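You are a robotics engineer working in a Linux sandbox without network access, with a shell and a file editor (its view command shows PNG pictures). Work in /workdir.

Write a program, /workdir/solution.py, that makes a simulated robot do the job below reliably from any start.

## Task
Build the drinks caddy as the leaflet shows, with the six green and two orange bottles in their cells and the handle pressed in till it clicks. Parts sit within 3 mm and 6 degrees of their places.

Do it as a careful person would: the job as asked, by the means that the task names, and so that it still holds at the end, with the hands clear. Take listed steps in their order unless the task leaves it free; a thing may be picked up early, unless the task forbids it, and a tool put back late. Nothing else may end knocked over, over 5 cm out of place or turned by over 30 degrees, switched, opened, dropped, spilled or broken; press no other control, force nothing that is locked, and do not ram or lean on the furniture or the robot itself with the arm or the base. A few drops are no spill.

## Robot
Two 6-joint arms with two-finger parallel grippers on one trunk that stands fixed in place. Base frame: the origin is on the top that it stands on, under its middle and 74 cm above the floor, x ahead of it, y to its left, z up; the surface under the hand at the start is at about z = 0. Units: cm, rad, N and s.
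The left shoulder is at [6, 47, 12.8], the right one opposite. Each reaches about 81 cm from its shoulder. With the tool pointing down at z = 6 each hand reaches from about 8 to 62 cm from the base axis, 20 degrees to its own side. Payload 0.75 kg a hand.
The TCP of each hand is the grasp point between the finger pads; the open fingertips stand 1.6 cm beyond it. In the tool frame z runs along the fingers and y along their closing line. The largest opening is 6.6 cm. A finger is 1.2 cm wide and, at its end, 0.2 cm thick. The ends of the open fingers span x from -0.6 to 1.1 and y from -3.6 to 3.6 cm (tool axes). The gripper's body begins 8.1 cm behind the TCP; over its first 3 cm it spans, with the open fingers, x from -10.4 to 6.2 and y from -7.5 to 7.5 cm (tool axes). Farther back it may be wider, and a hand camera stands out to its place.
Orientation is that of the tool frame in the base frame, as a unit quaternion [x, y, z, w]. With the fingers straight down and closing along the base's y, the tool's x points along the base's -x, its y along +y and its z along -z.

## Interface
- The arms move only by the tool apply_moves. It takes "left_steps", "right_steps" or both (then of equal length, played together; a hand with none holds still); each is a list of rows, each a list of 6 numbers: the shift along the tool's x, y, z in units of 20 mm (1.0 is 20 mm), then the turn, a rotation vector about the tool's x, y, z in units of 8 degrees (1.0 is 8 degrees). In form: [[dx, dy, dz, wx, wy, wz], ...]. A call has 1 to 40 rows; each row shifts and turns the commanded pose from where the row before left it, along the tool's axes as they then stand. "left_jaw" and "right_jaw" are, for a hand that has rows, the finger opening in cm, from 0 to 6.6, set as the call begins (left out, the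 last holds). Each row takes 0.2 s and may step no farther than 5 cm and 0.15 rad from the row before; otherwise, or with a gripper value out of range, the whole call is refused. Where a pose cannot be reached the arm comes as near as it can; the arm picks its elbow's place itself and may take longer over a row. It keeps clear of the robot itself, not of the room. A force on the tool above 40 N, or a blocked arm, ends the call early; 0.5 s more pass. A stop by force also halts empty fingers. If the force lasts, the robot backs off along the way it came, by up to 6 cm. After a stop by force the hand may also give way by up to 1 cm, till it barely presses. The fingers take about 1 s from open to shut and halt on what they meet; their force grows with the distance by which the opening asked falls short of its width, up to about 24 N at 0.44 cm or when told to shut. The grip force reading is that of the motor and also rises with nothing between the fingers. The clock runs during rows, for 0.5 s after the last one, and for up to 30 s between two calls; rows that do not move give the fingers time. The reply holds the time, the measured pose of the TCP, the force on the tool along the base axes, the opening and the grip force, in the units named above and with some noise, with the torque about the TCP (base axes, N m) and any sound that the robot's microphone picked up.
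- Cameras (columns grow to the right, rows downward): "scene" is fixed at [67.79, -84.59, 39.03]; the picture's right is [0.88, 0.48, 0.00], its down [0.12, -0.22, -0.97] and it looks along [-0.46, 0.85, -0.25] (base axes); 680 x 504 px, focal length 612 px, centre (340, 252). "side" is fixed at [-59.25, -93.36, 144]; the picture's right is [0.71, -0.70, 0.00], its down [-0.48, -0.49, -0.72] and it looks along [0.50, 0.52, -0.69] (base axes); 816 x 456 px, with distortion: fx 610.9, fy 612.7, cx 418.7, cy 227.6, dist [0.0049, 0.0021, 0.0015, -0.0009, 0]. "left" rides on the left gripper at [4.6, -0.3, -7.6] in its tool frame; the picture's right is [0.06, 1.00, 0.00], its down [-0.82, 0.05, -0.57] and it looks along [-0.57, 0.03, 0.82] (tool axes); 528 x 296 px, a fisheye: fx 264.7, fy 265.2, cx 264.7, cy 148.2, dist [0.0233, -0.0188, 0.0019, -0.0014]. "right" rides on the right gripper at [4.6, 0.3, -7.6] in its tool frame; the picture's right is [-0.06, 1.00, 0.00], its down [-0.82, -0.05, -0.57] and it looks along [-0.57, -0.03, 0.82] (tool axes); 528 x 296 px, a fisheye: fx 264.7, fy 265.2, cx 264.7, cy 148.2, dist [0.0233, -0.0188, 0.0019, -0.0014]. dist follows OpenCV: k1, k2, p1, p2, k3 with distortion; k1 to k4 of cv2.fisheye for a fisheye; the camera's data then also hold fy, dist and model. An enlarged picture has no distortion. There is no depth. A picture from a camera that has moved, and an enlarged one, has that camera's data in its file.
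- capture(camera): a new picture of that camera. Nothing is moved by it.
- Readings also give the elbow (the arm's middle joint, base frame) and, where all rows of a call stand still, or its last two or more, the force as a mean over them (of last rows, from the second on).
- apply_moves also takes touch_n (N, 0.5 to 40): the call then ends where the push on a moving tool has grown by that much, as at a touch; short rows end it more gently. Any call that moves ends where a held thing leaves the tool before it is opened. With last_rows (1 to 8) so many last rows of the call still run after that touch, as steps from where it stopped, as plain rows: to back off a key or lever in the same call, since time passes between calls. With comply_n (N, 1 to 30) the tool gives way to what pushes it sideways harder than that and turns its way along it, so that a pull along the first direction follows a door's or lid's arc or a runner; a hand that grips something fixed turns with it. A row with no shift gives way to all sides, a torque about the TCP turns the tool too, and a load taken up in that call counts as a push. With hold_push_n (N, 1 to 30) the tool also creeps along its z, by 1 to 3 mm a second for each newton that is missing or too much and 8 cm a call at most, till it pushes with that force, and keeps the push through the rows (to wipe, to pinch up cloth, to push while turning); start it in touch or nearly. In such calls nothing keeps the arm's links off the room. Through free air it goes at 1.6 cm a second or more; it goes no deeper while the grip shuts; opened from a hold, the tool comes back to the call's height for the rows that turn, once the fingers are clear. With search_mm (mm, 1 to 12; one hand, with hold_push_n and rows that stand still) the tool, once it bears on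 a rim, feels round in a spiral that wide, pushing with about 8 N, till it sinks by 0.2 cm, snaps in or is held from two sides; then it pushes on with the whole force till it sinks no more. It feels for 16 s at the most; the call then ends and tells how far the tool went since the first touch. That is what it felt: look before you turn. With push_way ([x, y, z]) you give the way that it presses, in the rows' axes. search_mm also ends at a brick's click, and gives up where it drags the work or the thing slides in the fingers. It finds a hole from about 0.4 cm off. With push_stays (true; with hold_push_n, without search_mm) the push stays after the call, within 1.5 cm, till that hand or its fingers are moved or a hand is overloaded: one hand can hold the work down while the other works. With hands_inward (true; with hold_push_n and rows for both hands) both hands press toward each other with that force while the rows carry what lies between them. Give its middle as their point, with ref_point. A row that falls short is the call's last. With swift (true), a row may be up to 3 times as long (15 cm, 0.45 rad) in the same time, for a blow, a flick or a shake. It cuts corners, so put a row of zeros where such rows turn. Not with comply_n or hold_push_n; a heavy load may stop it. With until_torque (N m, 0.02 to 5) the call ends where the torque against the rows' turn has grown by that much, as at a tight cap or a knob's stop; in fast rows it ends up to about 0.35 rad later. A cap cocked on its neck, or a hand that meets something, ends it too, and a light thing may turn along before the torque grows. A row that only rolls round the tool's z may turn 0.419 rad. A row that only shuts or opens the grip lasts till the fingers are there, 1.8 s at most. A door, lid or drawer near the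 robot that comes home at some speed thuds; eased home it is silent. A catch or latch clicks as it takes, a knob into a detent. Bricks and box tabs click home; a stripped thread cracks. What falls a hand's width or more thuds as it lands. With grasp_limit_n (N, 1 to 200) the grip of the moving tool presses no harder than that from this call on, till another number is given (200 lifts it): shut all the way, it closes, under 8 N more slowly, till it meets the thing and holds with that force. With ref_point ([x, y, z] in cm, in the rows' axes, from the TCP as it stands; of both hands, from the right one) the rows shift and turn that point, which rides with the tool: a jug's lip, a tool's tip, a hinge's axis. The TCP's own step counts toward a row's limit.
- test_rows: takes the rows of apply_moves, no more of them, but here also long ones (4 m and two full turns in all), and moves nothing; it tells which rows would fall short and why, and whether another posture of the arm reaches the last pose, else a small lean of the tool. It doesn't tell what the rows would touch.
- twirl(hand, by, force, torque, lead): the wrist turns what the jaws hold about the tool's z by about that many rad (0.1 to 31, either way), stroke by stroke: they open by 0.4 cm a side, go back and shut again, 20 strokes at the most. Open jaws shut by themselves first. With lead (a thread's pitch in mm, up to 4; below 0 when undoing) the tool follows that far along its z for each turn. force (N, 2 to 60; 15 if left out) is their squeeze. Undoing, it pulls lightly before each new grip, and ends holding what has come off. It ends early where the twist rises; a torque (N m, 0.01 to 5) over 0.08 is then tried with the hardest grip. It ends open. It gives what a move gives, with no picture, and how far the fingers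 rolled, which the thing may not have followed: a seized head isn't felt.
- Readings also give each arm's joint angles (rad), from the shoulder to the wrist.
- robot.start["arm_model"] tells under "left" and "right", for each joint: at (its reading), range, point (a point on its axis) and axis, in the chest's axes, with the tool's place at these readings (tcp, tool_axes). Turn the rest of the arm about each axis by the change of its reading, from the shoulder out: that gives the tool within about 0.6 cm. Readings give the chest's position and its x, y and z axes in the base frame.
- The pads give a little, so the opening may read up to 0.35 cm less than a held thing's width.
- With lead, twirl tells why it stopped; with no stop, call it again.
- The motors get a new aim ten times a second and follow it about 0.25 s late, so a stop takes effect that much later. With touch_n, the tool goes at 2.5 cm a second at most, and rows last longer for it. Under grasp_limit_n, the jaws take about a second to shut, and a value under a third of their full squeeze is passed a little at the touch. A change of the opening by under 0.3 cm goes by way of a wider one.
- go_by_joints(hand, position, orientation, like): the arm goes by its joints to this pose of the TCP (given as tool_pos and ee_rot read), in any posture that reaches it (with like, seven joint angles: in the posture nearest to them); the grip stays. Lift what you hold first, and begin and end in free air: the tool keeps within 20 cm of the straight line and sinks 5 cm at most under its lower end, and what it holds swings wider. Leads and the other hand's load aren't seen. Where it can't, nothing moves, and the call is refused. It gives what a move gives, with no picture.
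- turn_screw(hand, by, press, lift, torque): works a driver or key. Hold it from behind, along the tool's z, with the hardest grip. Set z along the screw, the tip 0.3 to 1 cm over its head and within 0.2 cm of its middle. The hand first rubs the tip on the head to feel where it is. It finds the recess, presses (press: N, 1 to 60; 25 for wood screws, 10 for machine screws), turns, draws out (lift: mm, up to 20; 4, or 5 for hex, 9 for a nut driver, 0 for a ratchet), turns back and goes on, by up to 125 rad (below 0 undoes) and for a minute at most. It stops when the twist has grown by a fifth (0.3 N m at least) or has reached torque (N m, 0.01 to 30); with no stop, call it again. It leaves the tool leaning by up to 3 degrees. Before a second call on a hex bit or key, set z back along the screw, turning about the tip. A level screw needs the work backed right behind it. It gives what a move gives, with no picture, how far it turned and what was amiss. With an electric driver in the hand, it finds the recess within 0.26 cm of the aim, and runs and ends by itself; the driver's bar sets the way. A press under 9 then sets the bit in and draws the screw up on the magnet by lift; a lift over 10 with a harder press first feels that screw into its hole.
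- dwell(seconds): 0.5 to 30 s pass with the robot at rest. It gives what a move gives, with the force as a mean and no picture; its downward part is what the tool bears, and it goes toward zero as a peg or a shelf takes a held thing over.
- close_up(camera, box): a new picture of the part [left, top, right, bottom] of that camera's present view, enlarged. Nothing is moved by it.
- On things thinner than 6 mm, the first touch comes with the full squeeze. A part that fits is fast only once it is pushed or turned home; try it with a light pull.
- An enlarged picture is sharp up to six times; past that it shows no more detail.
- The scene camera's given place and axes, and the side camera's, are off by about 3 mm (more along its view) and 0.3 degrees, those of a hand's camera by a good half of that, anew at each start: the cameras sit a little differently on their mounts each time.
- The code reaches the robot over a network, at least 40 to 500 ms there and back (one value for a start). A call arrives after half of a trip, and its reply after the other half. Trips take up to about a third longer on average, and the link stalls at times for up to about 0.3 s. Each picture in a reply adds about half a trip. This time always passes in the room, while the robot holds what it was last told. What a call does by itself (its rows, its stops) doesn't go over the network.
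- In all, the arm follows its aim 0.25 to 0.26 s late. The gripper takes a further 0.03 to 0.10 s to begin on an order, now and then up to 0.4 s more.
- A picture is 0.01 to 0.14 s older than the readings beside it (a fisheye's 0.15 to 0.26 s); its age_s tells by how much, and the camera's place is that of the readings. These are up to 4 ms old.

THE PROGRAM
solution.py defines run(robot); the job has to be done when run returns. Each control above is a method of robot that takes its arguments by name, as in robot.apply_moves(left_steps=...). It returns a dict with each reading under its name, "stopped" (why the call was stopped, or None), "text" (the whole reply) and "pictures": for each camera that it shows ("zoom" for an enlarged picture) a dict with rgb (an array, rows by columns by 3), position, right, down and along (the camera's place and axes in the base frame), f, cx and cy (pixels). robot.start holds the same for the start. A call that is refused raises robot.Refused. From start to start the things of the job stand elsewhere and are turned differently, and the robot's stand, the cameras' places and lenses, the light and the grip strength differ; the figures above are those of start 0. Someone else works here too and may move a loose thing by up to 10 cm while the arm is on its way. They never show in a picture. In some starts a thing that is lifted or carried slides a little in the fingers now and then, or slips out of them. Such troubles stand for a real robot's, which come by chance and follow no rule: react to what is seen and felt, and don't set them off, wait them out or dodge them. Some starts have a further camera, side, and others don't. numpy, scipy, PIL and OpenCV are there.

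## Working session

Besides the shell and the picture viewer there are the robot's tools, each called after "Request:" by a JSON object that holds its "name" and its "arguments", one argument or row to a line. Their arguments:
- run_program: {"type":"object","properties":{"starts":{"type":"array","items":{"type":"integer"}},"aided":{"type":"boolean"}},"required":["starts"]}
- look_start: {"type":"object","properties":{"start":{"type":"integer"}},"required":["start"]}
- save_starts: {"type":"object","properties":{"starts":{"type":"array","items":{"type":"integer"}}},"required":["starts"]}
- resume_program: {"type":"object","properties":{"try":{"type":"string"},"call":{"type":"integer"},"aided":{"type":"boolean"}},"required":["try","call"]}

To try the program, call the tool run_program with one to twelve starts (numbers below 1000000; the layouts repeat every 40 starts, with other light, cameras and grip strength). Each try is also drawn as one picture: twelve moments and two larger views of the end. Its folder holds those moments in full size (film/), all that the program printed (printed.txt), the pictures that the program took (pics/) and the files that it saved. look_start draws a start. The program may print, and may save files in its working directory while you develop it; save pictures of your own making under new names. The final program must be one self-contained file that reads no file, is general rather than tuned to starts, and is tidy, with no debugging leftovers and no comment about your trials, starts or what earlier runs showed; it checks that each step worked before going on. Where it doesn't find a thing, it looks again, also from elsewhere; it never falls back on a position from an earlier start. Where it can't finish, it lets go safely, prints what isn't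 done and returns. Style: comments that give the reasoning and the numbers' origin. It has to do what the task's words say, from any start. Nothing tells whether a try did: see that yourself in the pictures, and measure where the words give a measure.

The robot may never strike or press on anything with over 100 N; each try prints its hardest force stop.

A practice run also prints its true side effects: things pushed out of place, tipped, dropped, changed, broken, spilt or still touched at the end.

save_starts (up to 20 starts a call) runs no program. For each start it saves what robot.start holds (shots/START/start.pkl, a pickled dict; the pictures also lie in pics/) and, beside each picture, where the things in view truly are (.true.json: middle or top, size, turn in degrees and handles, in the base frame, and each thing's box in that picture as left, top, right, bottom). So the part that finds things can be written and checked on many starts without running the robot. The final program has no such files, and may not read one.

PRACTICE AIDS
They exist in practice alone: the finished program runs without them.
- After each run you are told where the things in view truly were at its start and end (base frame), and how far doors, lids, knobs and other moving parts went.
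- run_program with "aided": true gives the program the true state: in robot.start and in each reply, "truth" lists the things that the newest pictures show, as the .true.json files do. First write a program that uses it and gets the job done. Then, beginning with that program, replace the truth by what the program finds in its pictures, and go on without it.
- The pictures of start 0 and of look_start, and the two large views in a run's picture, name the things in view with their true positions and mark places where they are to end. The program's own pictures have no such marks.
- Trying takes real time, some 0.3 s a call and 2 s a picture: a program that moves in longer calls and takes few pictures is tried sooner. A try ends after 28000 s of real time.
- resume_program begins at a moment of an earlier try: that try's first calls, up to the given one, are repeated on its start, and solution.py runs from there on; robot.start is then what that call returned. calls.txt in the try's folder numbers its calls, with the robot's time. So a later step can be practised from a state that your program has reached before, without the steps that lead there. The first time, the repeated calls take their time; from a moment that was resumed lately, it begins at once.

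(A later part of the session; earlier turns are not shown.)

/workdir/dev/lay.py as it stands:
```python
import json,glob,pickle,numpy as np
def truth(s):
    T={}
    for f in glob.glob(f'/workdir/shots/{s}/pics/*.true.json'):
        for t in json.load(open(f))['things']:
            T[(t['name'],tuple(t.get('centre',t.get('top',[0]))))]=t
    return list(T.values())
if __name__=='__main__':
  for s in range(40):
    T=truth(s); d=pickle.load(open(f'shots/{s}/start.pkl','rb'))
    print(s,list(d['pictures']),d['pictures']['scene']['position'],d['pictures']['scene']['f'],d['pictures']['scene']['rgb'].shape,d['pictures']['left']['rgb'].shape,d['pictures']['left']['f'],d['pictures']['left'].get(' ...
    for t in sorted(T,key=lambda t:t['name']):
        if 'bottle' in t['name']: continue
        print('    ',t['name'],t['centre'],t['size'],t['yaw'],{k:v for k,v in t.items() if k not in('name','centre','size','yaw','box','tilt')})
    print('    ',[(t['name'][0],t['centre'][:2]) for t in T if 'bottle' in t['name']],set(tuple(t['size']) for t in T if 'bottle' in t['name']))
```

```bash
cd /workdir; cat > dev/plan_view.py <<'E'
import sys; sys.path.insert(0,'dev')
from lay import *
import cv2
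S=3.0
def P(x,y): return (int(200-y*S*0.95),int(260-(x+5)*S*0.95))
tiles=[]
for s in range(40):
    im=np.full((270,400,3),255,np.uint8)
    d=pickle.load(open(f'shots/{s}/start.pkl','rb'))
    for t in truth(s):
        c=t['centre']
        if 'bottle' in t['name']:
            cv2.circle(im,P(c[0],c[1]),int(2.7*S),(0,160,0) if t['name'][0]=='l' else (0,128,255),-1)
        else:
            a=np.radians(t['yaw']);u=np.array([np.cos(a),np.sin(a)]);v=np.array([-u[1],u[0]])
            pts=[P(*(np.array(c[:2])+i*u*t['size'][0]/2+j*v*t['size'][1]/2)) for i,j in[(1,1),(1,-1),(-1,-1),(-1,1)]]
            cv2.polylines(im,[np.array(pts)],True,(0,0,160) if 'drinks' in t['name'] else (80,80,80),1)
    for y in(47,-47):
        cv2.circle(im,P(6,y),5,(0,0,0),-1); cv2.circle(im,P(6,y),int(58*S*.95),(200,200,200),1)
    cv2.putText(im,f"{s} {'side' if 'side' in d['pictures'] else ''} {d['pictures']['scene']['position'].round()}",(3,14),0,0.45,(255,0,0),1)
    cv2.rectangle(im,(0,0),(399,269),(0,0,0),1)
    tiles.append(im)
for k in range(2):
    cv2.imwrite(f'view/layouts{k}.png',np.vstack([np.hstack(tiles[k*20+i*4:k*20+i*4+4]) for i in range(5)]))
E
python3 dev/plan_view.py
python3 - <<'E'
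import cv2,numpy as np
for k in range(2):
    ims=[cv2.resize(cv2.imread(f'/workdir/shots/{s}/pics/000_scene.png'),(476,353),interpolation=cv2.INTER_AREA) for s in range(k*12,k*12+12)]
    cv2.imwrite(f'/workdir/view/scenes{k}.png',np.vstack([np.hstack(ims[i*4:i*4+4]) for i in range(3)]))
E
```

```text
(no output)
```

View /workdir/view/layouts0.png

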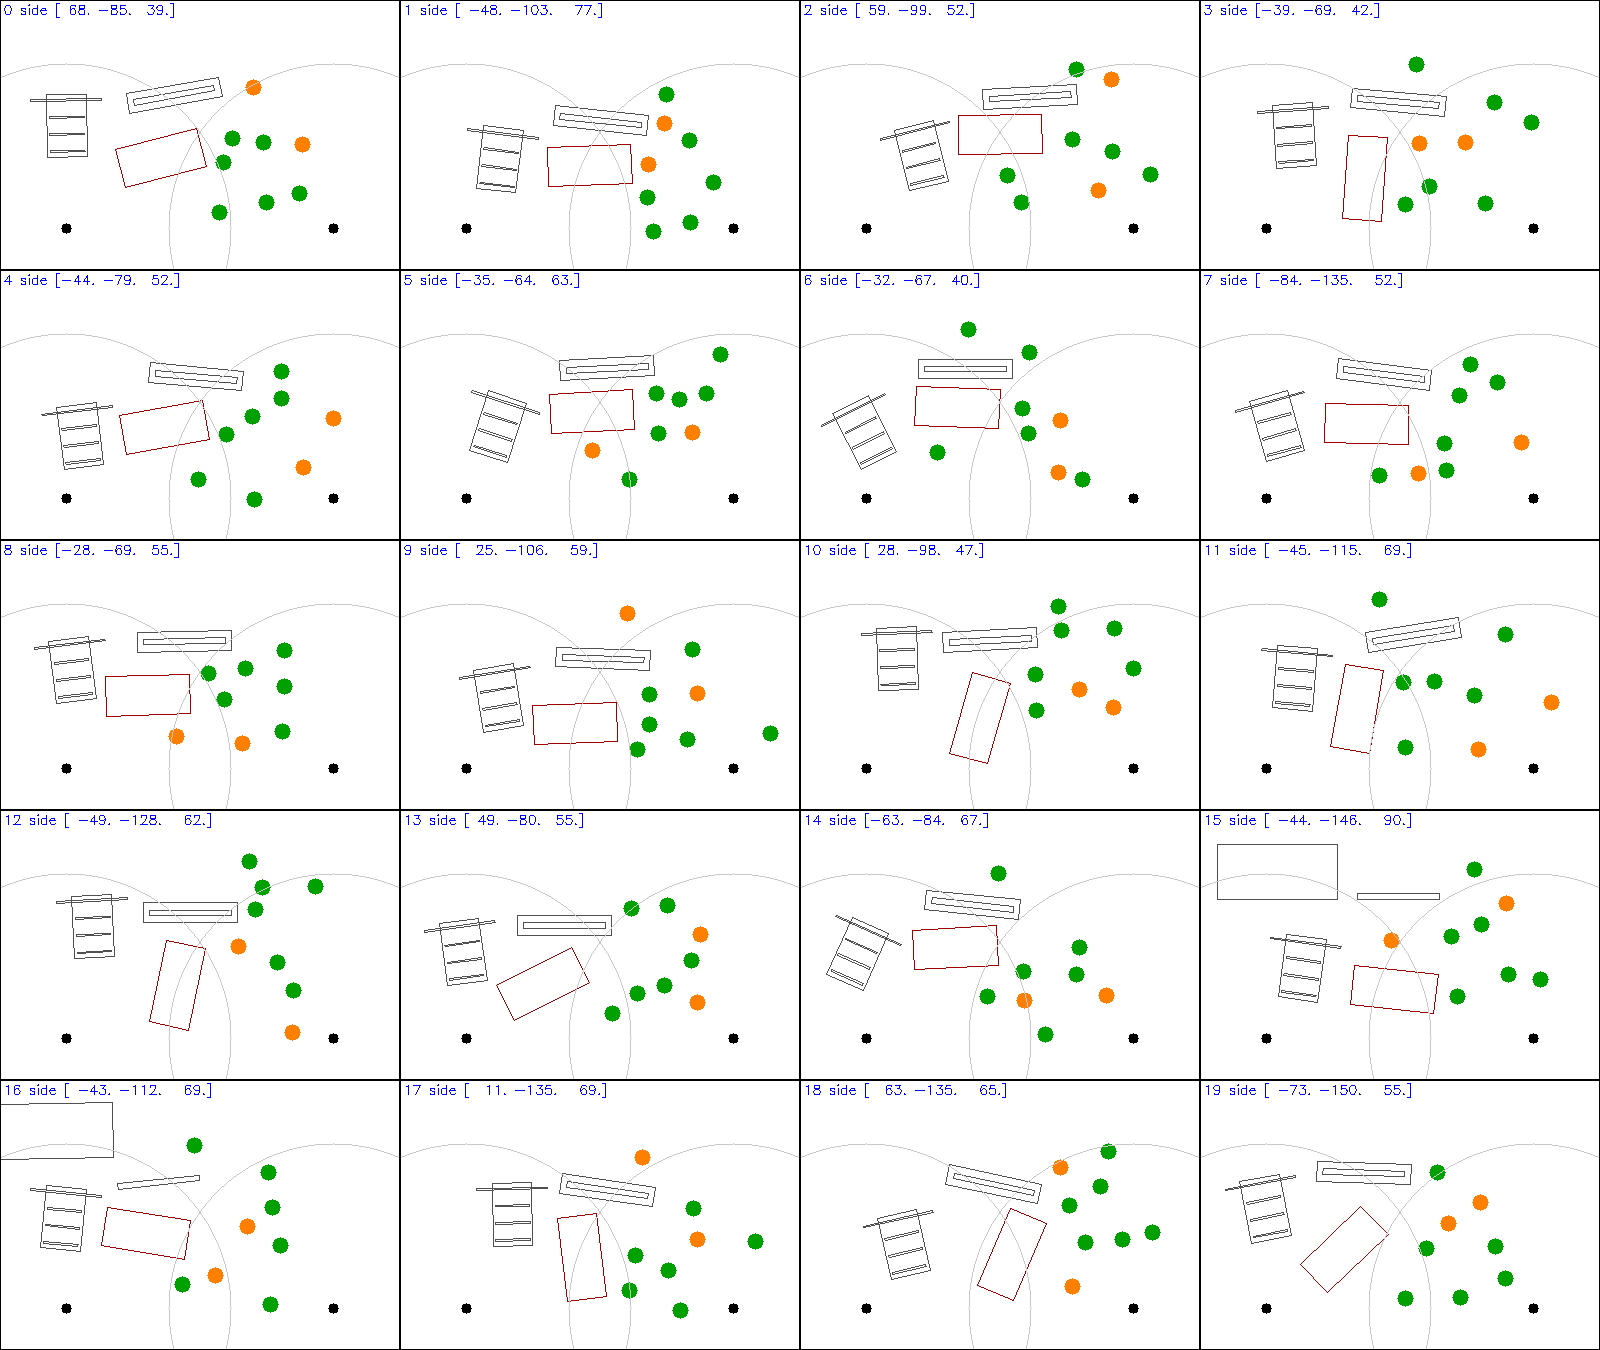

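View /workdir/view/layouts1.png

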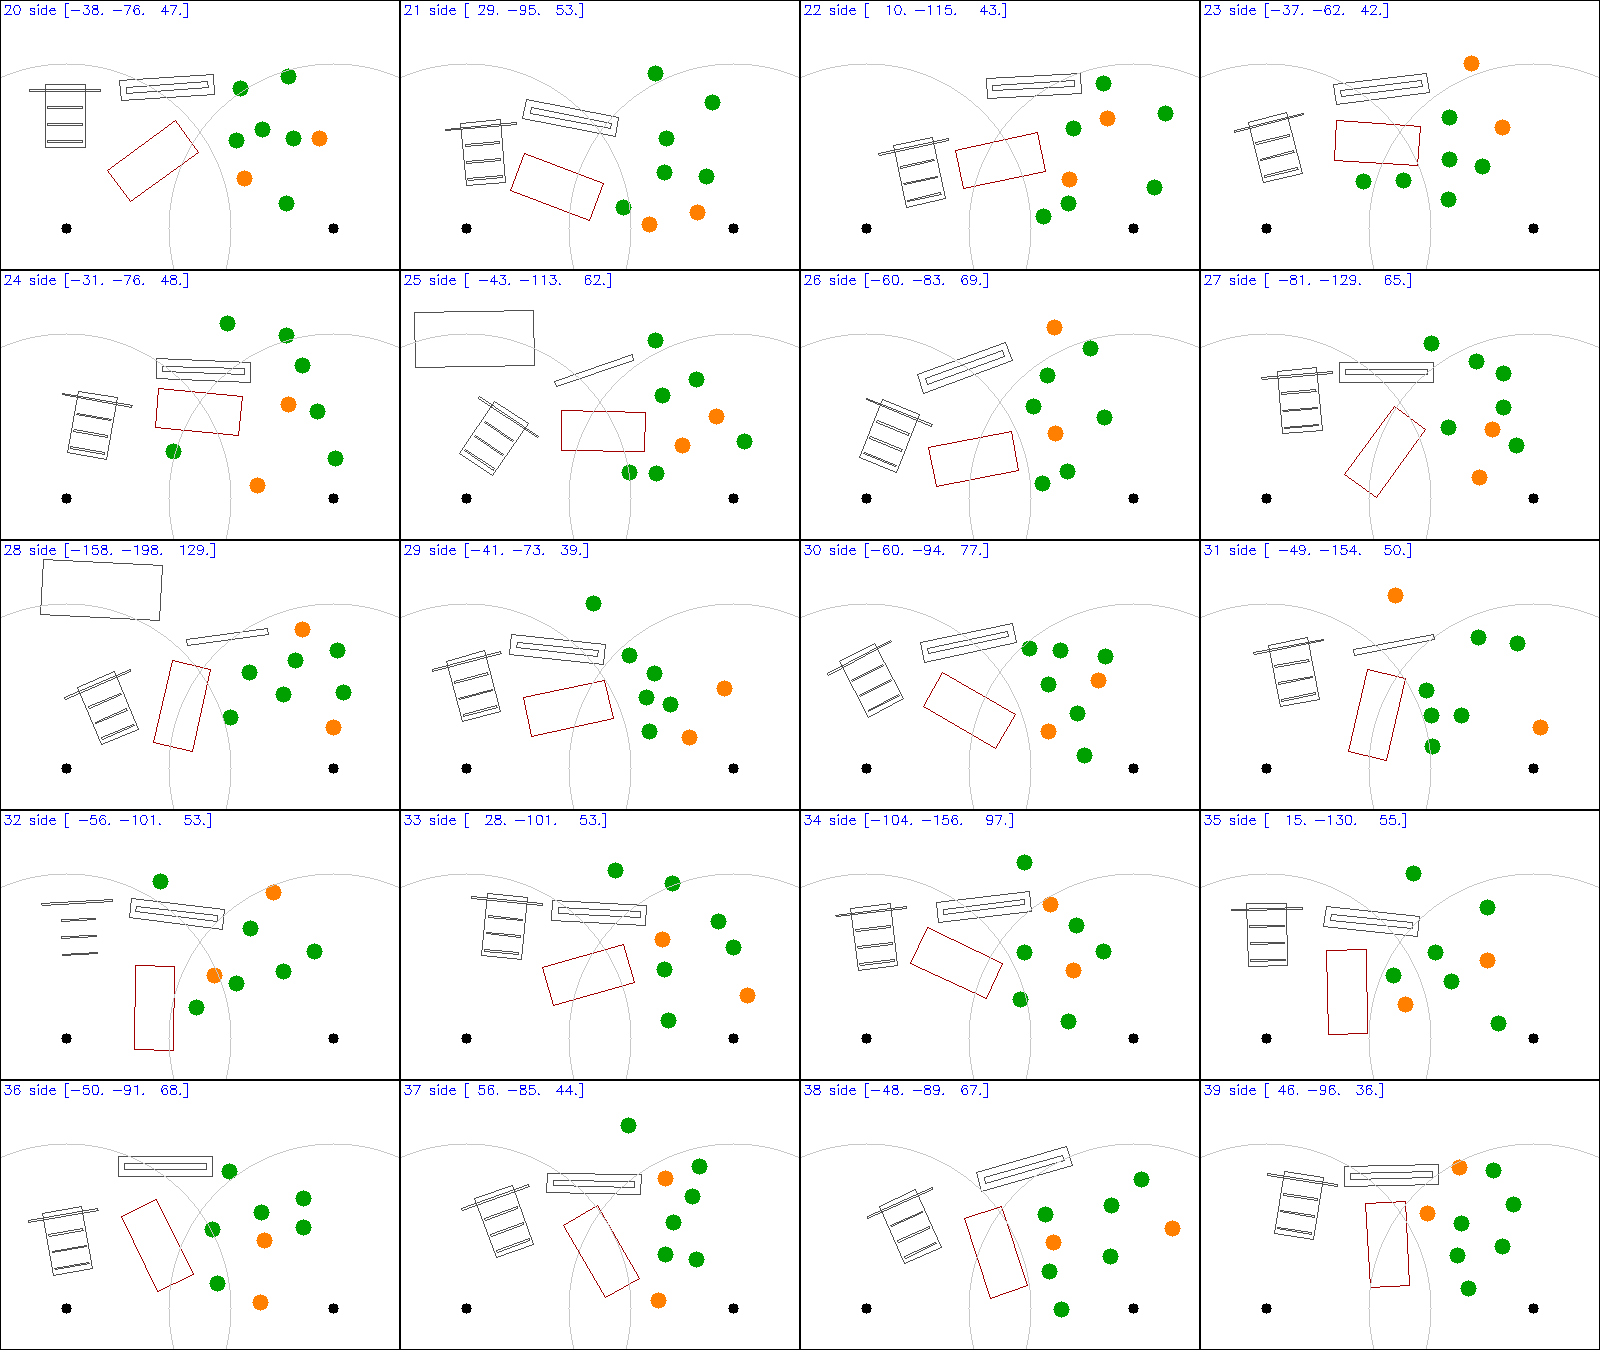

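View /workdir/view/scenes0.png

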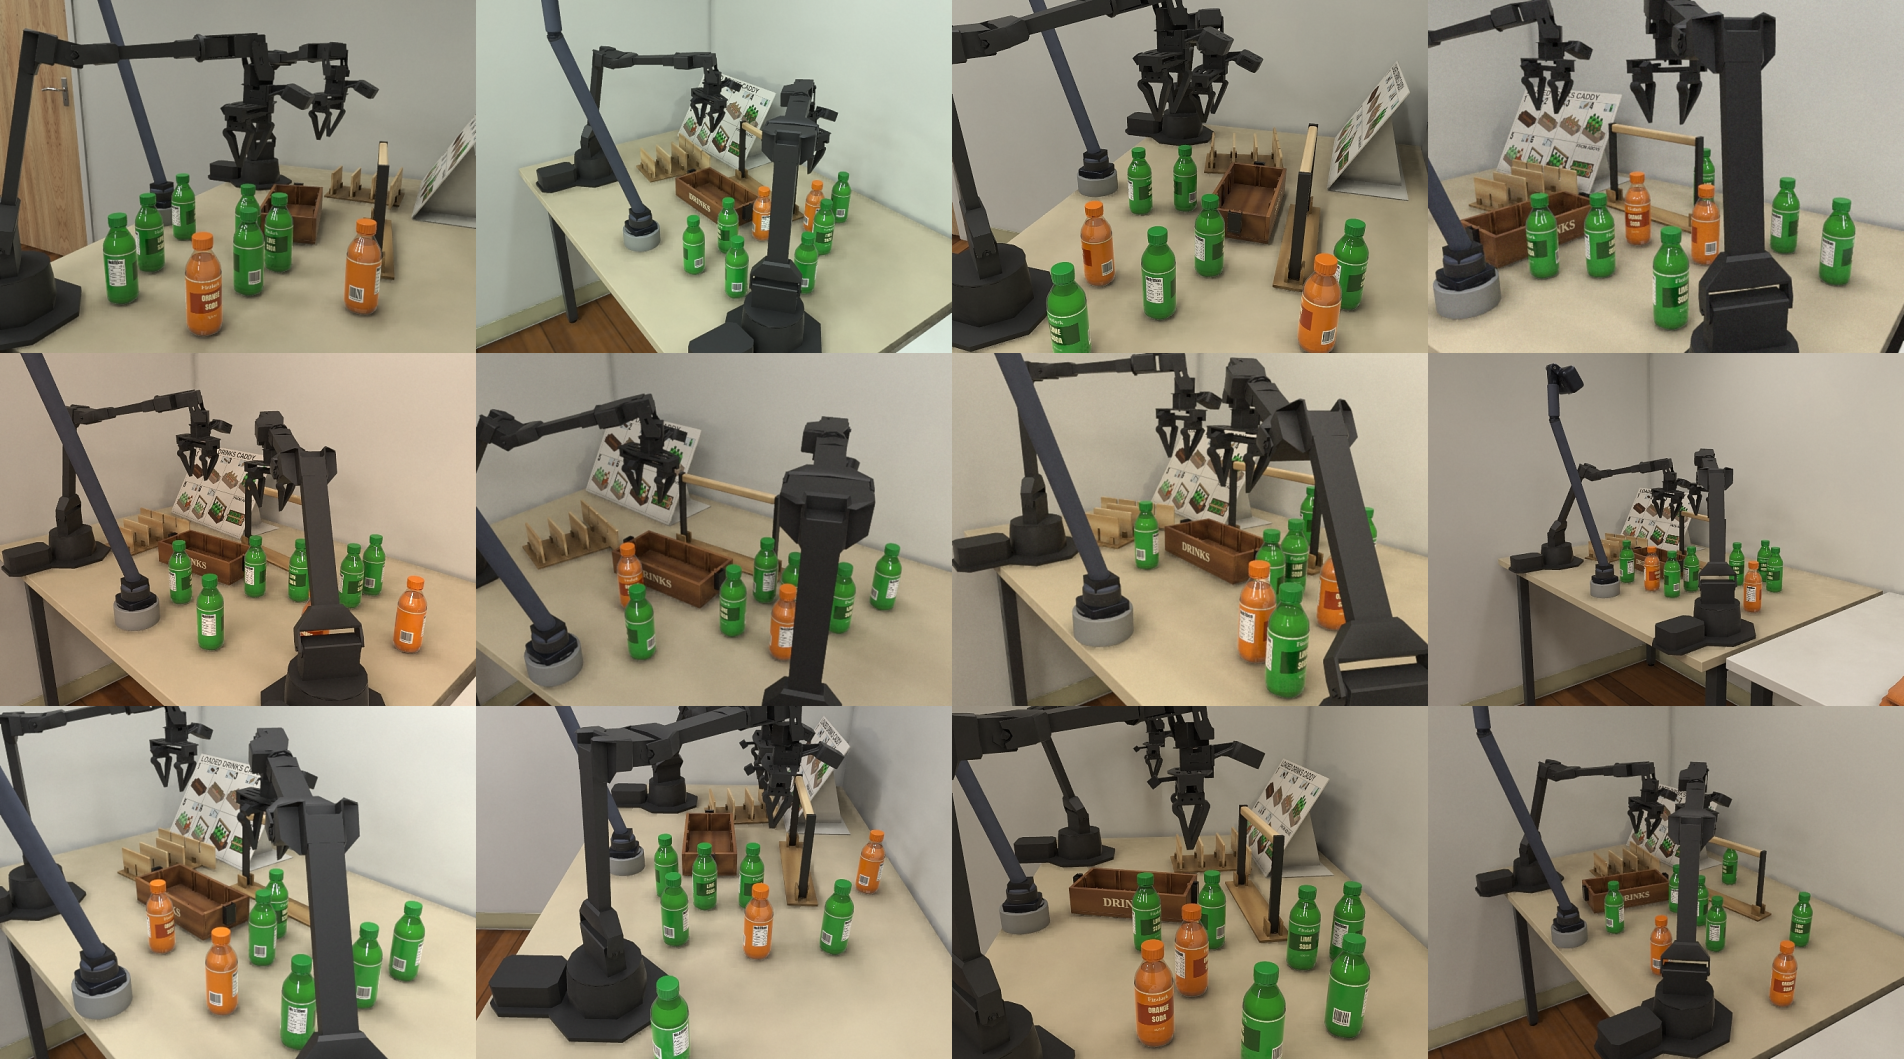

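```bash
cd /workdir; python3 - <<'E'
import sys; sys.path.insert(0,'dev')
from lay import *
for s in range(40):
    for t in truth(s):
        if not any(k in t['name'] for k in('bottle','divider','caddy','holder')): print(s,t)
    d=pickle.load(open(f'shots/{s}/start.pkl','rb'))
    print(s,d['pictures']['side']['position'],d['left_tool_pos'],d['right_tool_pos'],d['pictures']['left']['f'],d['pictures']['left']['cx'],d['pictures']['left']['dist'],d['arm_model']['left']['point'][1],set(tuple(t['size']) for t in truth(s) if 'holder' not in t['name']).__len__())
E
cat > dev/base0.py <<'E'
import numpy as np, cv2, pickle
from scipy.spatial.transform import Rotation as Rot, Slerp
def tool_R(az,tilt,roll=0.0):
    # fingers lean by tilt from straight down toward azimuth az; roll about the fingers
    R0=np.array([[-1,0,0],[0,1,0],[0,0,-1.]])
    return Rot.from_euler('z',az).as_matrix()@Rot.from_euler('y',-tilt).as_matrix()@R0@Rot.from_euler('z',roll).as_matrix()
class Hand:
    def __init__(s,robot,side):
        s.r=robot;s.side=side
        s.p=np.array(robot.start[side+'_tool_pos'],float);s.R=Rot.from_quat(robot.start[side+'_ee_rot']).as_matrix()
    def rows(s,p,R,step=3.0,rstep=0.12):
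        n=int(max(1,np.ceil(np.linalg.norm(p-s.p)/step),np.ceil(Rot.from_matrix(s.R.T@R).magnitude()/rstep)))
        w=Rot.from_matrix(s.R.T@R).as_rotvec()/n; d=(p-s.p)/n; out=[];Rc=s.R
        for i in range(n):
            out.append([float(v) for v in np.r_[Rc.T@d/2,w/np.radians(8)]]);Rc=Rc@Rot.from_rotvec(w).as_matrix()
        return out
    def go(s,p,R=None,step=3.0,**k):
        p=np.array(p,float);R=s.R if R is None else R
        rows=s.rows(p,R,step)
        for i in range(0,len(rows),40):
            r=s.r.apply_moves(**{s.side+'_steps':rows[i:i+40]},**k)
        s.p,s.R=p,R
        print(s.side,'go',p.round(2),'->',r[s.side+'_tool_pos'],np.degrees(Rot.from_matrix(Rot.from_quat(r[s.side+'_ee_rot']).as_matrix()@R.T).as_rotvec()).round(2),r['stopped'],r[s.side+'_ft_force'],r['t'],list(r['pictures']))
        return r
def proj(c,P):
    d=np.array(P,float)-c['position'];return c['cx']+c['f']*(d@c['right'])/(d@c['along']),c['cy']+c['f']*(d@c['down'])/(d@c['along'])
E
cat dev/base0.py > solution.py; cat >> solution.py <<'E'
def run(robot):
    L=Hand(robot,'left');Rr=Hand(robot,'right')
    r=L.go(L.p+[0,0,8]);print(r['text'])
    Rr.go(Rr.p+[0,0,8])
    Rr.go([35,-45,33],tool_R(0,0.3))
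    L.go([20,65,33],tool_R(0,0.0))
    r=robot.capture(camera='scene');print(r['text']);c=r['pictures']['scene']
    for P,w in (([70,42,15],110),([30,35,4],60),([28,3,4],60),([44,0,10],70)):
        u,v=proj(c,P)
        r=robot.close_up(camera='scene',box=[int(u-w/1.5),int(v-w/2),int(u+w/1.5),int(v+w/2)]);print(r['text'],{k:(v if k!='rgb' else v.shape) for k,v in r['pictures']['zoom'].items()})
    L.go([42,42,38],tool_R(0,0.3))
    r=robot.capture(camera='left');print({k:(v if k!='rgb' else v.shape) for k,v in r['pictures']['left'].items()})
    r=robot.close_up(camera='left',box=[150,20,380,280]);print({k:(v if k!='rgb' else v.shape) for k,v in r['pictures']['zoom'].items()})
    L.go([42,42,38],tool_R(0,0.9))
    r=robot.capture(camera='left')
    r=robot.close_up(camera='left',box=[100,0,430,180]);print({k:(v if k!='rgb' else v.shape) for k,v in r['pictures']['zoom'].items()})
    print(robot.test_rows(left_steps=[[0,0,30,0,0,0]]))
E
```

```text
0 [-59.25 -93.36 144.  ] [36.32, 20.67, 22.85] [32.4, -13.85, 22.79] 264.7 264.7 [ 0.0233 -0.0188  0.0019 -0.0014] [6.0, 47.0, 0.0] 5
1 [-17.52 -77.02 126.32] [32.11, 14.64, 22.73] [35.15, -22.5, 22.85] 264.7 264.7 [ 0.0233 -0.0188  0.0019 -0.0014] [6.0, 47.0, 0.0] 5
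2 [-12.09  52.68 100.58] [28.67, 2.69, 22.58] [27.82, -21.86, 29.54] 264.7 264.7 [ 0.0233 -0.0188  0.0019 -0.0014] [6.0, 47.0, 0.0] 5
3 [  2.59  59.73 105.4 ] [32.02, 15.03, 28.05] [31.03, -16.88, 28.84] 264.7 264.7 [ 0.0233 -0.0188  0.0019 -0.0014] [6.0, 47.0, 0.0] 5
4 [ -12.97 -253.72  160.89] [31.19, 16.64, 27.16] [34.27, -7.93, 22.66] 264.7 264.7 [ 0.0233 -0.0188  0.0019 -0.0014] [6.0, 47.0, 0.0] 5
5 [ -81.9  -104.    108.44] [34.55, 7.14, 22.61] [38.12, -32.78, 22.77] 264.7 264.7 [ 0.0233 -0.0188  0.0019 -0.0014] [6.0, 47.0, 0.0] 5
6 [ 61.78 -66.97  74.7 ] [33.6, 24.85, 24.99] [28.68, -1.0, 22.54] 264.7 264.7 [ 0.0233 -0.0188  0.0019 -0.0014] [6.0, 47.0, 0.0] 5
7 [ -59.77 -162.86  153.36] [34.08, 8.92, 22.54] [32.53, -13.54, 26.2] 264.7 264.7 [ 0.0233 -0.0188  0.0019 -0.0014] [6.0, 47.0, 0.0] 5
8 [ 68.46 -63.89  75.85] [38.27, 32.65, 27.77] [34.48, -6.53, 22.63] 264.7 264.7 [ 0.0233 -0.0188  0.0019 -0.0014] [6.0, 47.0, 0.0] 5
9 [ -89.07 -109.98  118.69] [34.79, 5.52, 22.67] [34.85, -22.99, 24.99] 264.7 264.7 [ 0.0233 -0.0188  0.0019 -0.0014] [6.0, 47.0, 0.0] 5
10 [ -30.96 -130.7   122.32] [29.26, 59.83, 22.49] [33.36, -25.14, 26.25] 264.7 264.7 [ 0.0233 -0.0188  0.0019 -0.0014] [6.0, 47.0, 0.0] 5
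11 [-20.04 -54.73 102.4 ] [32.86, 12.83, 22.77] [33.14, -11.94, 26.21] 264.7 264.7 [ 0.0233 -0.0188  0.0019 -0.0014] [6.0, 47.0, 0.0] 5
12 [ -77.42 -179.38  149.17] [34.33, 8.17, 22.69] [29.73, -74.45, 21.7] 264.7 264.7 [ 0.0233 -0.0188  0.0019 -0.0014] [6.0, 47.0, 0.0] 5
13 [-11.6   64.08  97.03] [34.86, 23.07, 22.89] [28.14, -6.1, 27.72] 264.7 264.7 [ 0.0233 -0.0188  0.0019 -0.0014] [6.0, 47.0, 0.0] 5
14 [-27.97 -49.25 134.84] [28.54, 21.07, 31.27] [34.47, -6.7, 22.53] 264.7 264.7 [ 0.0233 -0.0188  0.0019 -0.0014] [6.0, 47.0, 0.0] 5
15 [-46.57 -93.99 151.17] [30.04, 58.25, 21.28] [36.69, -33.02, 28.27] 264.7 264.7 [ 0.0233 -0.0188  0.0019 -0.0014] [6.0, 47.0, 0.0] 6
16 [-13.65 -61.32  99.33] [40.62, 41.82, 26.47] [39.46, -47.06, 20.24] 264.7 264.7 [ 0.0233 -0.0188  0.0019 -0.0014] [6.0, 47.0, 0.0] 6
17 [  1.84  -6.22 124.74] [34.88, 5.29, 22.66] [33.11, -25.53, 22.98] 264.7 264.7 [ 0.0233 -0.0188  0.0019 -0.0014] [6.0, 47.0, 0.0] 5
18 [-11.73  43.46 105.03] [28.72, 2.1, 22.62] [35.02, -30.72, 27.32] 264.7 264.7 [ 0.0233 -0.0188  0.0019 -0.0014] [6.0, 47.0, 0.0] 5
19 [-32.36  56.12 109.78] [31.31, 16.4, 26.6] [39.56, -46.87, 25.82] 264.7 264.7 [ 0.0233 -0.0188  0.0019 -0.0014] [6.0, 47.0, 0.0] 5
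20 [ 41.28 -76.97  87.81] [31.93, 15.22, 26.51] [27.34, -8.9, 27.26] 264.7 264.7 [ 0.0233 -0.0188  0.0019 -0.0014] [6.0, 47.0, 0.0] 5
21 [  2.33  29.11 117.99] [32.73, 13.3, 22.75] [39.5, -46.84, 22.14] 264.7 264.7 [ 0.0233 -0.0188  0.0019 -0.0014] [6.0, 47.0, 0.0] 5
22 [  1.49 -26.21 127.38] [35.15, 3.71, 22.99] [32.61, -26.14, 22.92] 264.7 264.7 [ 0.0233 -0.0188  0.0019 -0.0014] [6.0, 47.0, 0.0] 5
23 [-56.31 -57.41 159.07] [36.44, 20.41, 22.73] [33.62, -10.27, 22.65] 264.7 264.7 [ 0.0233 -0.0188  0.0019 -0.0014] [6.0, 47.0, 0.0] 5
24 [-9.47 51.42 98.75] [33.35, 11.41, 22.61] [39.49, -47.08, 21.83] 264.7 264.7 [ 0.0233 -0.0188  0.0019 -0.0014] [6.0, 47.0, 0.0] 5
25 [ -47.54 -115.25  137.11] [39.46, 61.34, 25.61] [39.6, -34.0, 22.86] 264.7 264.7 [ 0.0233 -0.0188  0.0019 -0.0014] [6.0, 47.0, 0.0] 6
26 [-111.36 -131.12  131.37] [32.59, 13.53, 22.77] [32.7, -13.16, 24.96] 264.7 264.7 [ 0.0233 -0.0188  0.0019 -0.0014] [6.0, 47.0, 0.0] 5
27 [ -92.73 -145.89  142.32] [34.93, 4.59, 22.63] [34.75, -23.15, 22.85] 264.7 264.7 [ 0.0233 -0.0188  0.0019 -0.0014] [6.0, 47.0, 0.0] 5
28 [-50.16 -79.06 110.04] [39.59, 46.93, 27.56] [29.63, -40.48, 28.32] 264.7 264.7 [ 0.0233 -0.0188  0.0019 -0.0014] [6.0, 47.0, 0.0] 6
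29 [-22.97  64.03  94.46] [31.67, 15.79, 22.78] [33.48, -10.67, 22.71] 264.7 264.7 [ 0.0233 -0.0188  0.0019 -0.0014] [6.0, 47.0, 0.0] 5
30 [-26.54  62.41 107.73] [34.16, 8.62, 22.69] [35.65, -21.66, 22.86] 264.7 264.7 [ 0.0233 -0.0188  0.0019 -0.0014] [6.0, 47.0, 0.0] 5
31 [  0.9  -64.91  92.17] [29.74, 58.97, 22.07] [39.5, -46.93, 21.92] 264.7 264.7 [ 0.0233 -0.0188  0.0019 -0.0014] [6.0, 47.0, 0.0] 5
32 [ -2.39 -73.96  81.14] [26.62, 11.34, 28.33] [33.36, -11.17, 22.74] 264.7 264.7 [ 0.0233 -0.0188  0.0019 -0.0014] [6.0, 47.0, 0.0] 5
33 [ 10.73  52.45 105.32] [28.57, 4.32, 27.51] [45.62, -35.57, 22.81] 264.7 264.7 [ 0.0233 -0.0188  0.0019 -0.0014] [6.0, 47.0, 0.0] 5
34 [ 51.74 -72.42  79.7 ] [31.01, 17.08, 22.88] [34.38, -7.12, 22.66] 264.7 264.7 [ 0.0233 -0.0188  0.0019 -0.0014] [6.0, 47.0, 0.0] 5
35 [  2.92   9.11 125.37] [35.32, 22.33, 22.87] [39.48, -46.93, 22.05] 264.7 264.7 [ 0.0233 -0.0188  0.0019 -0.0014] [6.0, 47.0, 0.0] 5
36 [ 48.26 -98.01 102.79] [36.04, 21.15, 22.85] [27.7, -7.68, 26.84] 264.7 264.7 [ 0.0233 -0.0188  0.0019 -0.0014] [6.0, 47.0, 0.0] 5
37 [ -45.69 -114.5   108.5 ] [28.66, 2.81, 22.65] [35.93, -21.24, 22.79] 264.7 264.7 [ 0.0233 -0.0188  0.0019 -0.0014] [6.0, 47.0, 0.0] 5
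38 [ 68.77 -80.22  96.26] [33.76, 10.41, 22.69] [35.58, -21.85, 22.88] 264.7 264.7 [ 0.0233 -0.0188  0.0019 -0.0014] [6.0, 47.0, 0.0] 5
39 [ -6.69  53.93 103.06] [28.13, 6.43, 26.86] [37.86, -25.06, 22.88] 264.7 264.7 [ 0.0233 -0.0188  0.0019 -0.0014] [6.0, 47.0, 0.0] 5
```

Request:
{"name": "run_program", "arguments": {
  "starts": [1],
  "aided": true
}}

```text
start 1: the program ran to its end; ended at 18 s after 16 calls; force stops 1, the hardest at 45 N; side effects: none; picture: runs/004_start1/film.png
truly, at the start (base frame, cm): drinks caddy middle [28.2, 3.6, 3.5], turned -88.0 degrees; long divider middle [39.2, 34.0, 4.3], turned -97.0 degrees; short divider middle [21.3, 36.1, 4.3], turned -97.0 degrees; short divider middle [27.3, 35.4, 4.3], turned -97.0 degrees; short divider middle [33.3, 34.7, 4.3], turned -97.0 degrees; lime soda bottle middle [52.9, -23.2, 7.6], turned -171.0 degrees; lime soda bottle middle [5.0, -18.6, 7.6], turned -138.0 degrees; lime soda bottle middle [22.3, -39.7, 7.6], turned 178.0 degrees; orange soda bottle middle [42.8, -22.7, 7.6], turned 121.0 degrees; lime soda bottle middle [17.1, -16.5, 7.6], turned -101.0 degrees; lime soda bottle middle [37.1, -31.4, 7.6], turned -14.0 degrees; lime soda bottle middle [8.2, -31.7, 7.6], turned -168.0 degrees; orange soda bottle middle [28.5, -17.1, 7.6], turned 114.0 degrees; caddy handle middle [43.9, -0.3, 11.2], turned -96.0 degrees; handle holder middle [43.9, -0.3, 2.0], turned -96.0 degrees; divider holder middle [30.3, 35.1, 1.3], turned -97.0 degrees
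truly, at the end (base frame, cm): drinks caddy middle [28.2, 3.6, 3.5], turned -88.0 degrees; long divider middle [39.2, 34.0, 4.3], turned -97.0 degrees; short divider middle [21.3, 36.1, 4.3], turned -97.0 degrees; short divider middle [27.3, 35.4, 4.3], turned -97.0 degrees; short divider middle [33.3, 34.7, 4.3], turned -97.0 degrees; lime soda bottle middle [52.9, -23.2, 7.6], turned -171.0 degrees; lime soda bottle middle [5.0, -18.6, 7.6], turned -138.0 degrees; lime soda bottle middle [22.3, -39.7, 7.6], turned 178.0 degrees; orange soda bottle middle [42.8, -22.7, 7.6], turned 121.0 degrees; lime soda bottle middle [17.1, -16.5, 7.6], turned -101.0 degrees; lime soda bottle middle [37.1, -31.4, 7.6], turned -14.0 degrees; lime soda bottle middle [8.2, -31.7, 7.6], turned -168.0 degrees; orange soda bottle middle [28.5, -17.1, 7.6], turned 114.0 degrees; caddy handle middle [43.9, -0.3, 11.2], turned -96.0 degrees; caddy leaflet middle [57.7, 39.2, 13.3], turned -90.0 degrees; divider holder middle [30.3, 35.1, 1.3], turned -97.0 degrees
joint 2 at its end (1 is at the shoulder); short by 9.9 cm and 0.0 rad; no clear posture reaches the last pose from here)', 'left hand would fall short': 'row 1 (row 1: joint 2 at its end (1 is at the shoulder); short by 9.9 cm and 0.0 rad; no clear posture reaches the last pose from here)', 'truth': [{'name': 'drinks caddy', 'centre': [28.2, 3.6, 3.5], 'size': [29.4, 13.8, 7.0], 'yaw': -88.0, 'tilt': 0, 'foot_top_z': [0.0, 7.0]}, {'name': 'long divider', 'centre': [39.2, 34.0, 4.3], 'size': [24.9, 0.6, 7.0], 'yaw': -97.0, 'tilt': 0, 'foot_top_z': [0.8, 7.8]}, {'name': 'short divider', 'centre': [21.3, 36.1, 4.3], 'size': [12.1, 0.6, 7.0], 'yaw': -97.0, 'tilt': 0, 'foot_top_z': [0.8, 7.8]}, {'name': 'short divider', 'centre': [27.3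, 35.4, 4.3], 'size': [12.1, 0.6, 7.0], 'yaw': -97.0, 'tilt': 0, 'foot_top_z': [0.8, 7.8]}, {'name': 'short divider', 'centre': [33.3, 34.7, 4.3], 'size': [12.1, 0.6, 7.0], 'yaw': -97.0, 'tilt': 0, 'foot_top_z': [0.8, 7.8]}, {'name': 'lime soda bottle', 'centre': [52.9, -23.2, 7.6], 'size': [5.4, 5.4, 15.2], 'yaw': -171.0, 'tilt': 0, 'foot_top_z': [0.0, 15.2]}, {'name': 'lime soda bottle', 'centre': [5.0, -18.6, 7.6], 'size': [5.4, 5.4, 15.2], 'yaw': -138.0, 'tilt': 0, 'foot_top_z': [0.0, 15.2]}, {'name': 'lime soda bottle', 'centre': [22.3, -39.7, 7.6], 'size': [5.4, 5.4, 15.2], 'yaw': 178.0, 'tilt': 0, 'foot_top_z': [0.0, 15.2]}, {'name': 'orange soda bottle', 'centre': [42.8, -22.7, 7.6], 'size': [5.4, 5.4, 15.2], 'yaw': 121.0, 'tilt': 0, 'foot_top_z': [0.0, 15.2]}, {'name': 'lime soda bottle', 'centre': [17.1, -16.5, 7.6], 'size': [5.4, 5.4, 15.2], 'yaw': -101.0, 'tilt': 0, 'foot_top_z': [0.0, 15.2]}, {'name': 'lime soda bottle', 'centre': [37.1, -31.4, 7.6], 'size': [5.4, 5.4, 15.2], 'yaw': -14.0, 'tilt': 0, 'foot_top_z': [0.0, 15.2]}, {'name': 'lime soda bottle', 'centre': [8.2, -31.7, 7.6], 'size': [5.4, 5.4, 15.2], 'yaw': -168.0, 'tilt': 0, 'foot_top_z': [0.0, 15.2]}, {'name': 'orange soda bottle', 'centre': [28.5, -17.1, 7.6], 'size': [5.4, 5.4, 15.2], 'yaw': 114.0, 'tilt': 0, 'foot_top_z': [0.0, 15.2]}, {'name': 'caddy handle', 'centre': [43.9, -0.3, 11.2], 'size': [28.7, 2.0, 20.7], 'yaw': -96.0, 'tilt': 0, 'foot_top_z': [0.8, 21.5]}, {'name': 'caddy leaflet', 'centre': [57.7, 39.2, 13.3], 'size': [42.0, 19.3, 26.5], 'yaw': -90.0, 'tilt': 0, 'foot_top_z': [0.0, 26.5]}, {'name': 'divider holder', 'centre': [30.3, 35.1, 1.3], 'size': [14.0, 22.0, 2.6], 'yaw': -97.0, 'tilt': 0, 'foot_top_z': [0.0, 2.6]}], 'pictures': {}}
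```

```bash
cd /workdir; ls runs/004_start1 runs/004_start1/*/; cut -c1-700 runs/004_start1/printed.txt; cut -c1-200 runs/004_start1/calls.txt
```

```text
runs/004_start1:
calls.txt
film
film.png
pics
printed.txt
solution.py

runs/004_start1/film/:
00_0s.png
01_0s.png
02_10s.png
03_10s.png
04_10s.png
05_10s.png
06_10s.png
07_15s.png
08_15s.png
09_15s.png
10_18s.png
11_18s.png

runs/004_start1/pics/:
000_left.json
000_left.png
000_right.json
000_right.png
000_scene.json
000_scene.png
000_side.json
000_side.png
006_scene.json
006_scene.png
007_zoom.json
007_zoom.png
008_zoom.json
008_zoom.png
009_zoom.json
009_zoom.png
010_zoom.json
010_zoom.png
012_left.json
012_left.png
013_zoom.json
013_zoom.png
016_left.json
016_left.png
017_zoom.json
017_zoom.png
left go [32.11 14.64 30.73] -> [31.91, 14.94, 30.81] [-0.23 -0.11  0.12] None [-5.5, 6.4, -5.0] 1.3 []
t: 1.3
left_tool_pos: [31.91, 14.94, 30.81]
left_ee_rot: [0.002, 1.0, 0.006, -0.006]
left_ft_force: [-5.5, 6.4, -5.0]
left_torque: [-0.01, -0.09, 0.0]
left_width: 6.59
left_finger_force: 0.1
left_joint angles: [0.89, 0.262, 0.0, 0.951, 0.002, 1.948, 0.887]
left_elbow: [14.49, 36.49, 40.2]
right_tool_pos: [35.16, -22.52, 22.86]
right_ee_rot: [-0.003, 1.0, -0.006, -0.007]
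right_ft_force: [-1.1, -1.4, -0.6]
right_torque: [0.06, 0.01, 0.0]
right_width: 6.59
right_finger_force: 0.0
right_joint angles: [0.698, 0.084, 0.0, 1.466, 0.0, 1.611, 0.693]
right_elbow: [12.5, -41.6, 42.19]
left joints allow a turn about the tool's z of: [3.84, -2.094]
chest position: [0.01, 0.0, 12.8]
chest axes: [[1.0, 0.0, 0.0], [0.0, 1.0, 0.0], [0.0, 0.0, 1.0]]
right go [ 35.15 -22.5   30.85] -> [34.93, -22.7, 30.98] [-0.11 -0.    0.  ] None [-3.4, -3.3, -4.0] 2.6 []
right go [ 35. -45.  33.] -> [35.08, -45.11, 32.99] [ 0.41  0.28 -0.4 ] None [3.0, 0.6, 2.6] 5.0 []
left go [20. 65. 33.] -> [20.19, 61.73, 32.49] [-3.9  -0.57 -2.18] stopped in row 18 (left hand): the force on the tool passed its limit at 45 N (the readings are from after the stop); the commanded pose is now the measured one [0.2, -1.0, 2.3] 9.5 []
taken
4.58 times; it has an f, cx and cy of its own {'position': array([ -48.41, -102.67,   76.64]), 'right': array([ 0.8138, -0.5811,  0.    ]), 'down': array([-0.2628, -0.3681, -0.8919]), 'along': array([ 0.5183,  0.7258, -0.4523]), 'f': 3172.3, 'cx': 140.7, 'cy': 733.1, 'age_s': 0.026, 'rgb': (504, 680, 3)}
8.40 times; it has an f, cx and cy of its own {'position': array([ -48.41, -102.67,   76.64]), 'right': array([ 0.8138, -0.5811,  0.    ]), 'down': array([-0.2628, -0.3681, -0.8919]), 'along': array([ 0.5183,  0.7258, -0.4523]), 'f': 5815.9, 'cx': 886.0, 'cy': 470.4, 'age_s': 0.053, 'rgb': (504, 680, 3)}
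8.40 times; it has an f, cx and cy of its own {'position': array([ -48.41, -102.67,   76.64]), 'right': array([ 0.8138, -0.5811,  0.    ]), 'down': array([-0.2628, -0.3681, -0.8919]), 'along': array([ 0.5183,  0.7258, -0.4523]), 'f': 5815.9, 'cx': 314.8, 'cy': 33.6, 'age_s': 0.047, 'rgb': (504, 680, 3)}
7.20 times; it has an f, cx and cy of its own {'position': array([ -48.41, -102.67,   76.64]), 'right': array([ 0.8138, -0.5811,  0.    ]), 'down': array([-0.2628, -0.3681, -0.8919]), 'along': array([ 0.5183,  0.7258, -0.4523]), 'f': 4985.0, 'cx': -164.0, 'cy': 338.4, 'age_s': 0.051, 'rgb': (504, 680, 3)}
left go [42. 42. 38.] -> [41.12, 38.41, 38.63] [-2.72  0.39 -1.92] None [-5.3, 1.9, -5.7] 14.3 []
{'position': array([34.49, 38.54, 44.44]), 'right': array([-0.0255,  0.9975, -0.065 ]), 'down': array([0.6136, 0.067 , 0.7867]), 'along': array([ 0.7891, -0.0198, -0.6138]), 'f': 264.7, 'cx': 264.7, 'cy': 148.2, 'fy': 265.2, 'dist': array([ 0.0233, -0.0188,  0.0019, -0.0014]), 'model': 'fisheye', 'age_s': 0.192, 'rgb': (296, 528, 3)}
{'position': array([34.49, 38.54, 44.44]), 'right': array([-0.0256,  0.9975, -0.0651]), 'down': array([0.6134, 0.0671, 0.7869]), 'along': array([ 0.7893, -0.0198, -0.6136]), 'f': 463.1, 'cx': 263.1, 'cy': 259.4, 'age_s': 0.186, 'rgb': (528, 528, 3)}
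left go [42. 42. 38.] -> [41.57, 38.31, 38.58] [-2.74  0.49 -1.71] None [4.3, -0.9, 3.0] 16.8 []
{'position': array([32.72, 38.28, 39.56]), 'right': array([-0.0077,  0.9958, -0.0912]), 'down': array([0.0642, 0.0914, 0.9938]), 'along': array([ 0.9979,  0.0018, -0.0646]), 'f': 323.6, 'cx': 263.1, 'cy': 359.9, 'age_s': 0.18, 'rgb': (528, 528, 3)}
{'stopped': None, 'text': 'left hand would fall short: row 1 (row 1: joint 2 at its end (1 is at the shoulder); short by 9.9 cm and 0.0 rad; no clear posture reaches the last pose from here)', 'left hand would fall short': 'row 1 (row 1: joint 2 at its end (1 is at the shoulder); short by 9.9 cm and 0.0 rad; no clear posture reaches the last pose from here)', 'truth': [{'name': 'drinks caddy', 'centre': [28.2, 3.6, 3.5], 'size': [29.4, 13.8, 7.0], 'yaw': -88.0, 'tilt': 0, 'foot_top_z': [0.0, 7.0]}, {'name': 'long divider', 'centre': [39.2, 34.0, 4.3], 'size': [24.9, 0.6, 7.0], 'yaw': -97.0, 'tilt': 0, 'foot_top_z': [0.8, 7.8]}, {'name': 'short divider', 'centre': [21.3, 36.1, 4.3], 'size': [
1 1.3 s apply_moves
2 2.6 s apply_moves
3 5.0 s apply_moves
4 9.5 s apply_moves
5 9.8 s capture
6 10.1 s close_up
7 10.5 s close_up
8 10.9 s close_up
9 11.2 s close_up
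10 14.3 s apply_moves
11 14.5 s capture
12 14.9 s close_up
13 16.8 s apply_moves
14 17.0 s capture
15 17.4 s close_up
16 17.7 s test_rows
```

View /workdir/runs/004_start1/film.png

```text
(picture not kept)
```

View /workdir/runs/004_start1/pics/007_zoom.png

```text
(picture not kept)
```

View /workdir/runs/004_start1/pics/013_zoom.png

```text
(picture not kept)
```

```bash
cd /workdir; cat > dev/mont.py <<'E'
import cv2,numpy as np,sys,os
def mont(files,out,cols,w=None,rot=False):
    ims=[cv2.imread(f) if isinstance(f,str) else f for f in files]
    if rot: ims=[np.ascontiguousarray(i[::-1,::-1]) for i in ims]
    if w: ims=[cv2.resize(i,(w,int(i.shape[0]*w/i.shape[1])),interpolation=cv2.INTER_AREA if w<i.shape[1] else cv2.INTER_CUBIC) for i in ims]
    H=max(i.shape[0] for i in ims);W=max(i.shape[1] for i in ims)
    rows=(len(ims)+cols-1)//cols
    hs=[max(i.shape[0] for i in ims[r*cols:r*cols+cols]) for r in range(rows)]
    o=np.zeros((sum(hs),W*cols,3),np.uint8)
    for k,i in enumerate(ims):
        y=sum(hs[:k//cols]);x=k%cols*W
        o[y:y+i.shape[0],x:x+i.shape[1]]=i
        if isinstance(files[k],str): cv2.putText(o,os.path.basename(files[k])[:-4],(x+3,y+12),0,0.4,(0,255,255),1)
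    cv2.imwrite(out,o)
if __name__=='__main__':
    mont(sys.argv[4:],sys.argv[1],int(sys.argv[2]),int(sys.argv[3]) or None)
E
python3 dev/mont.py view/a.png 2 0 runs/004_start1/pics/0{08,09,10}_zoom.png runs/004_start1/pics/012_left.png
```

```text
(no output)
```

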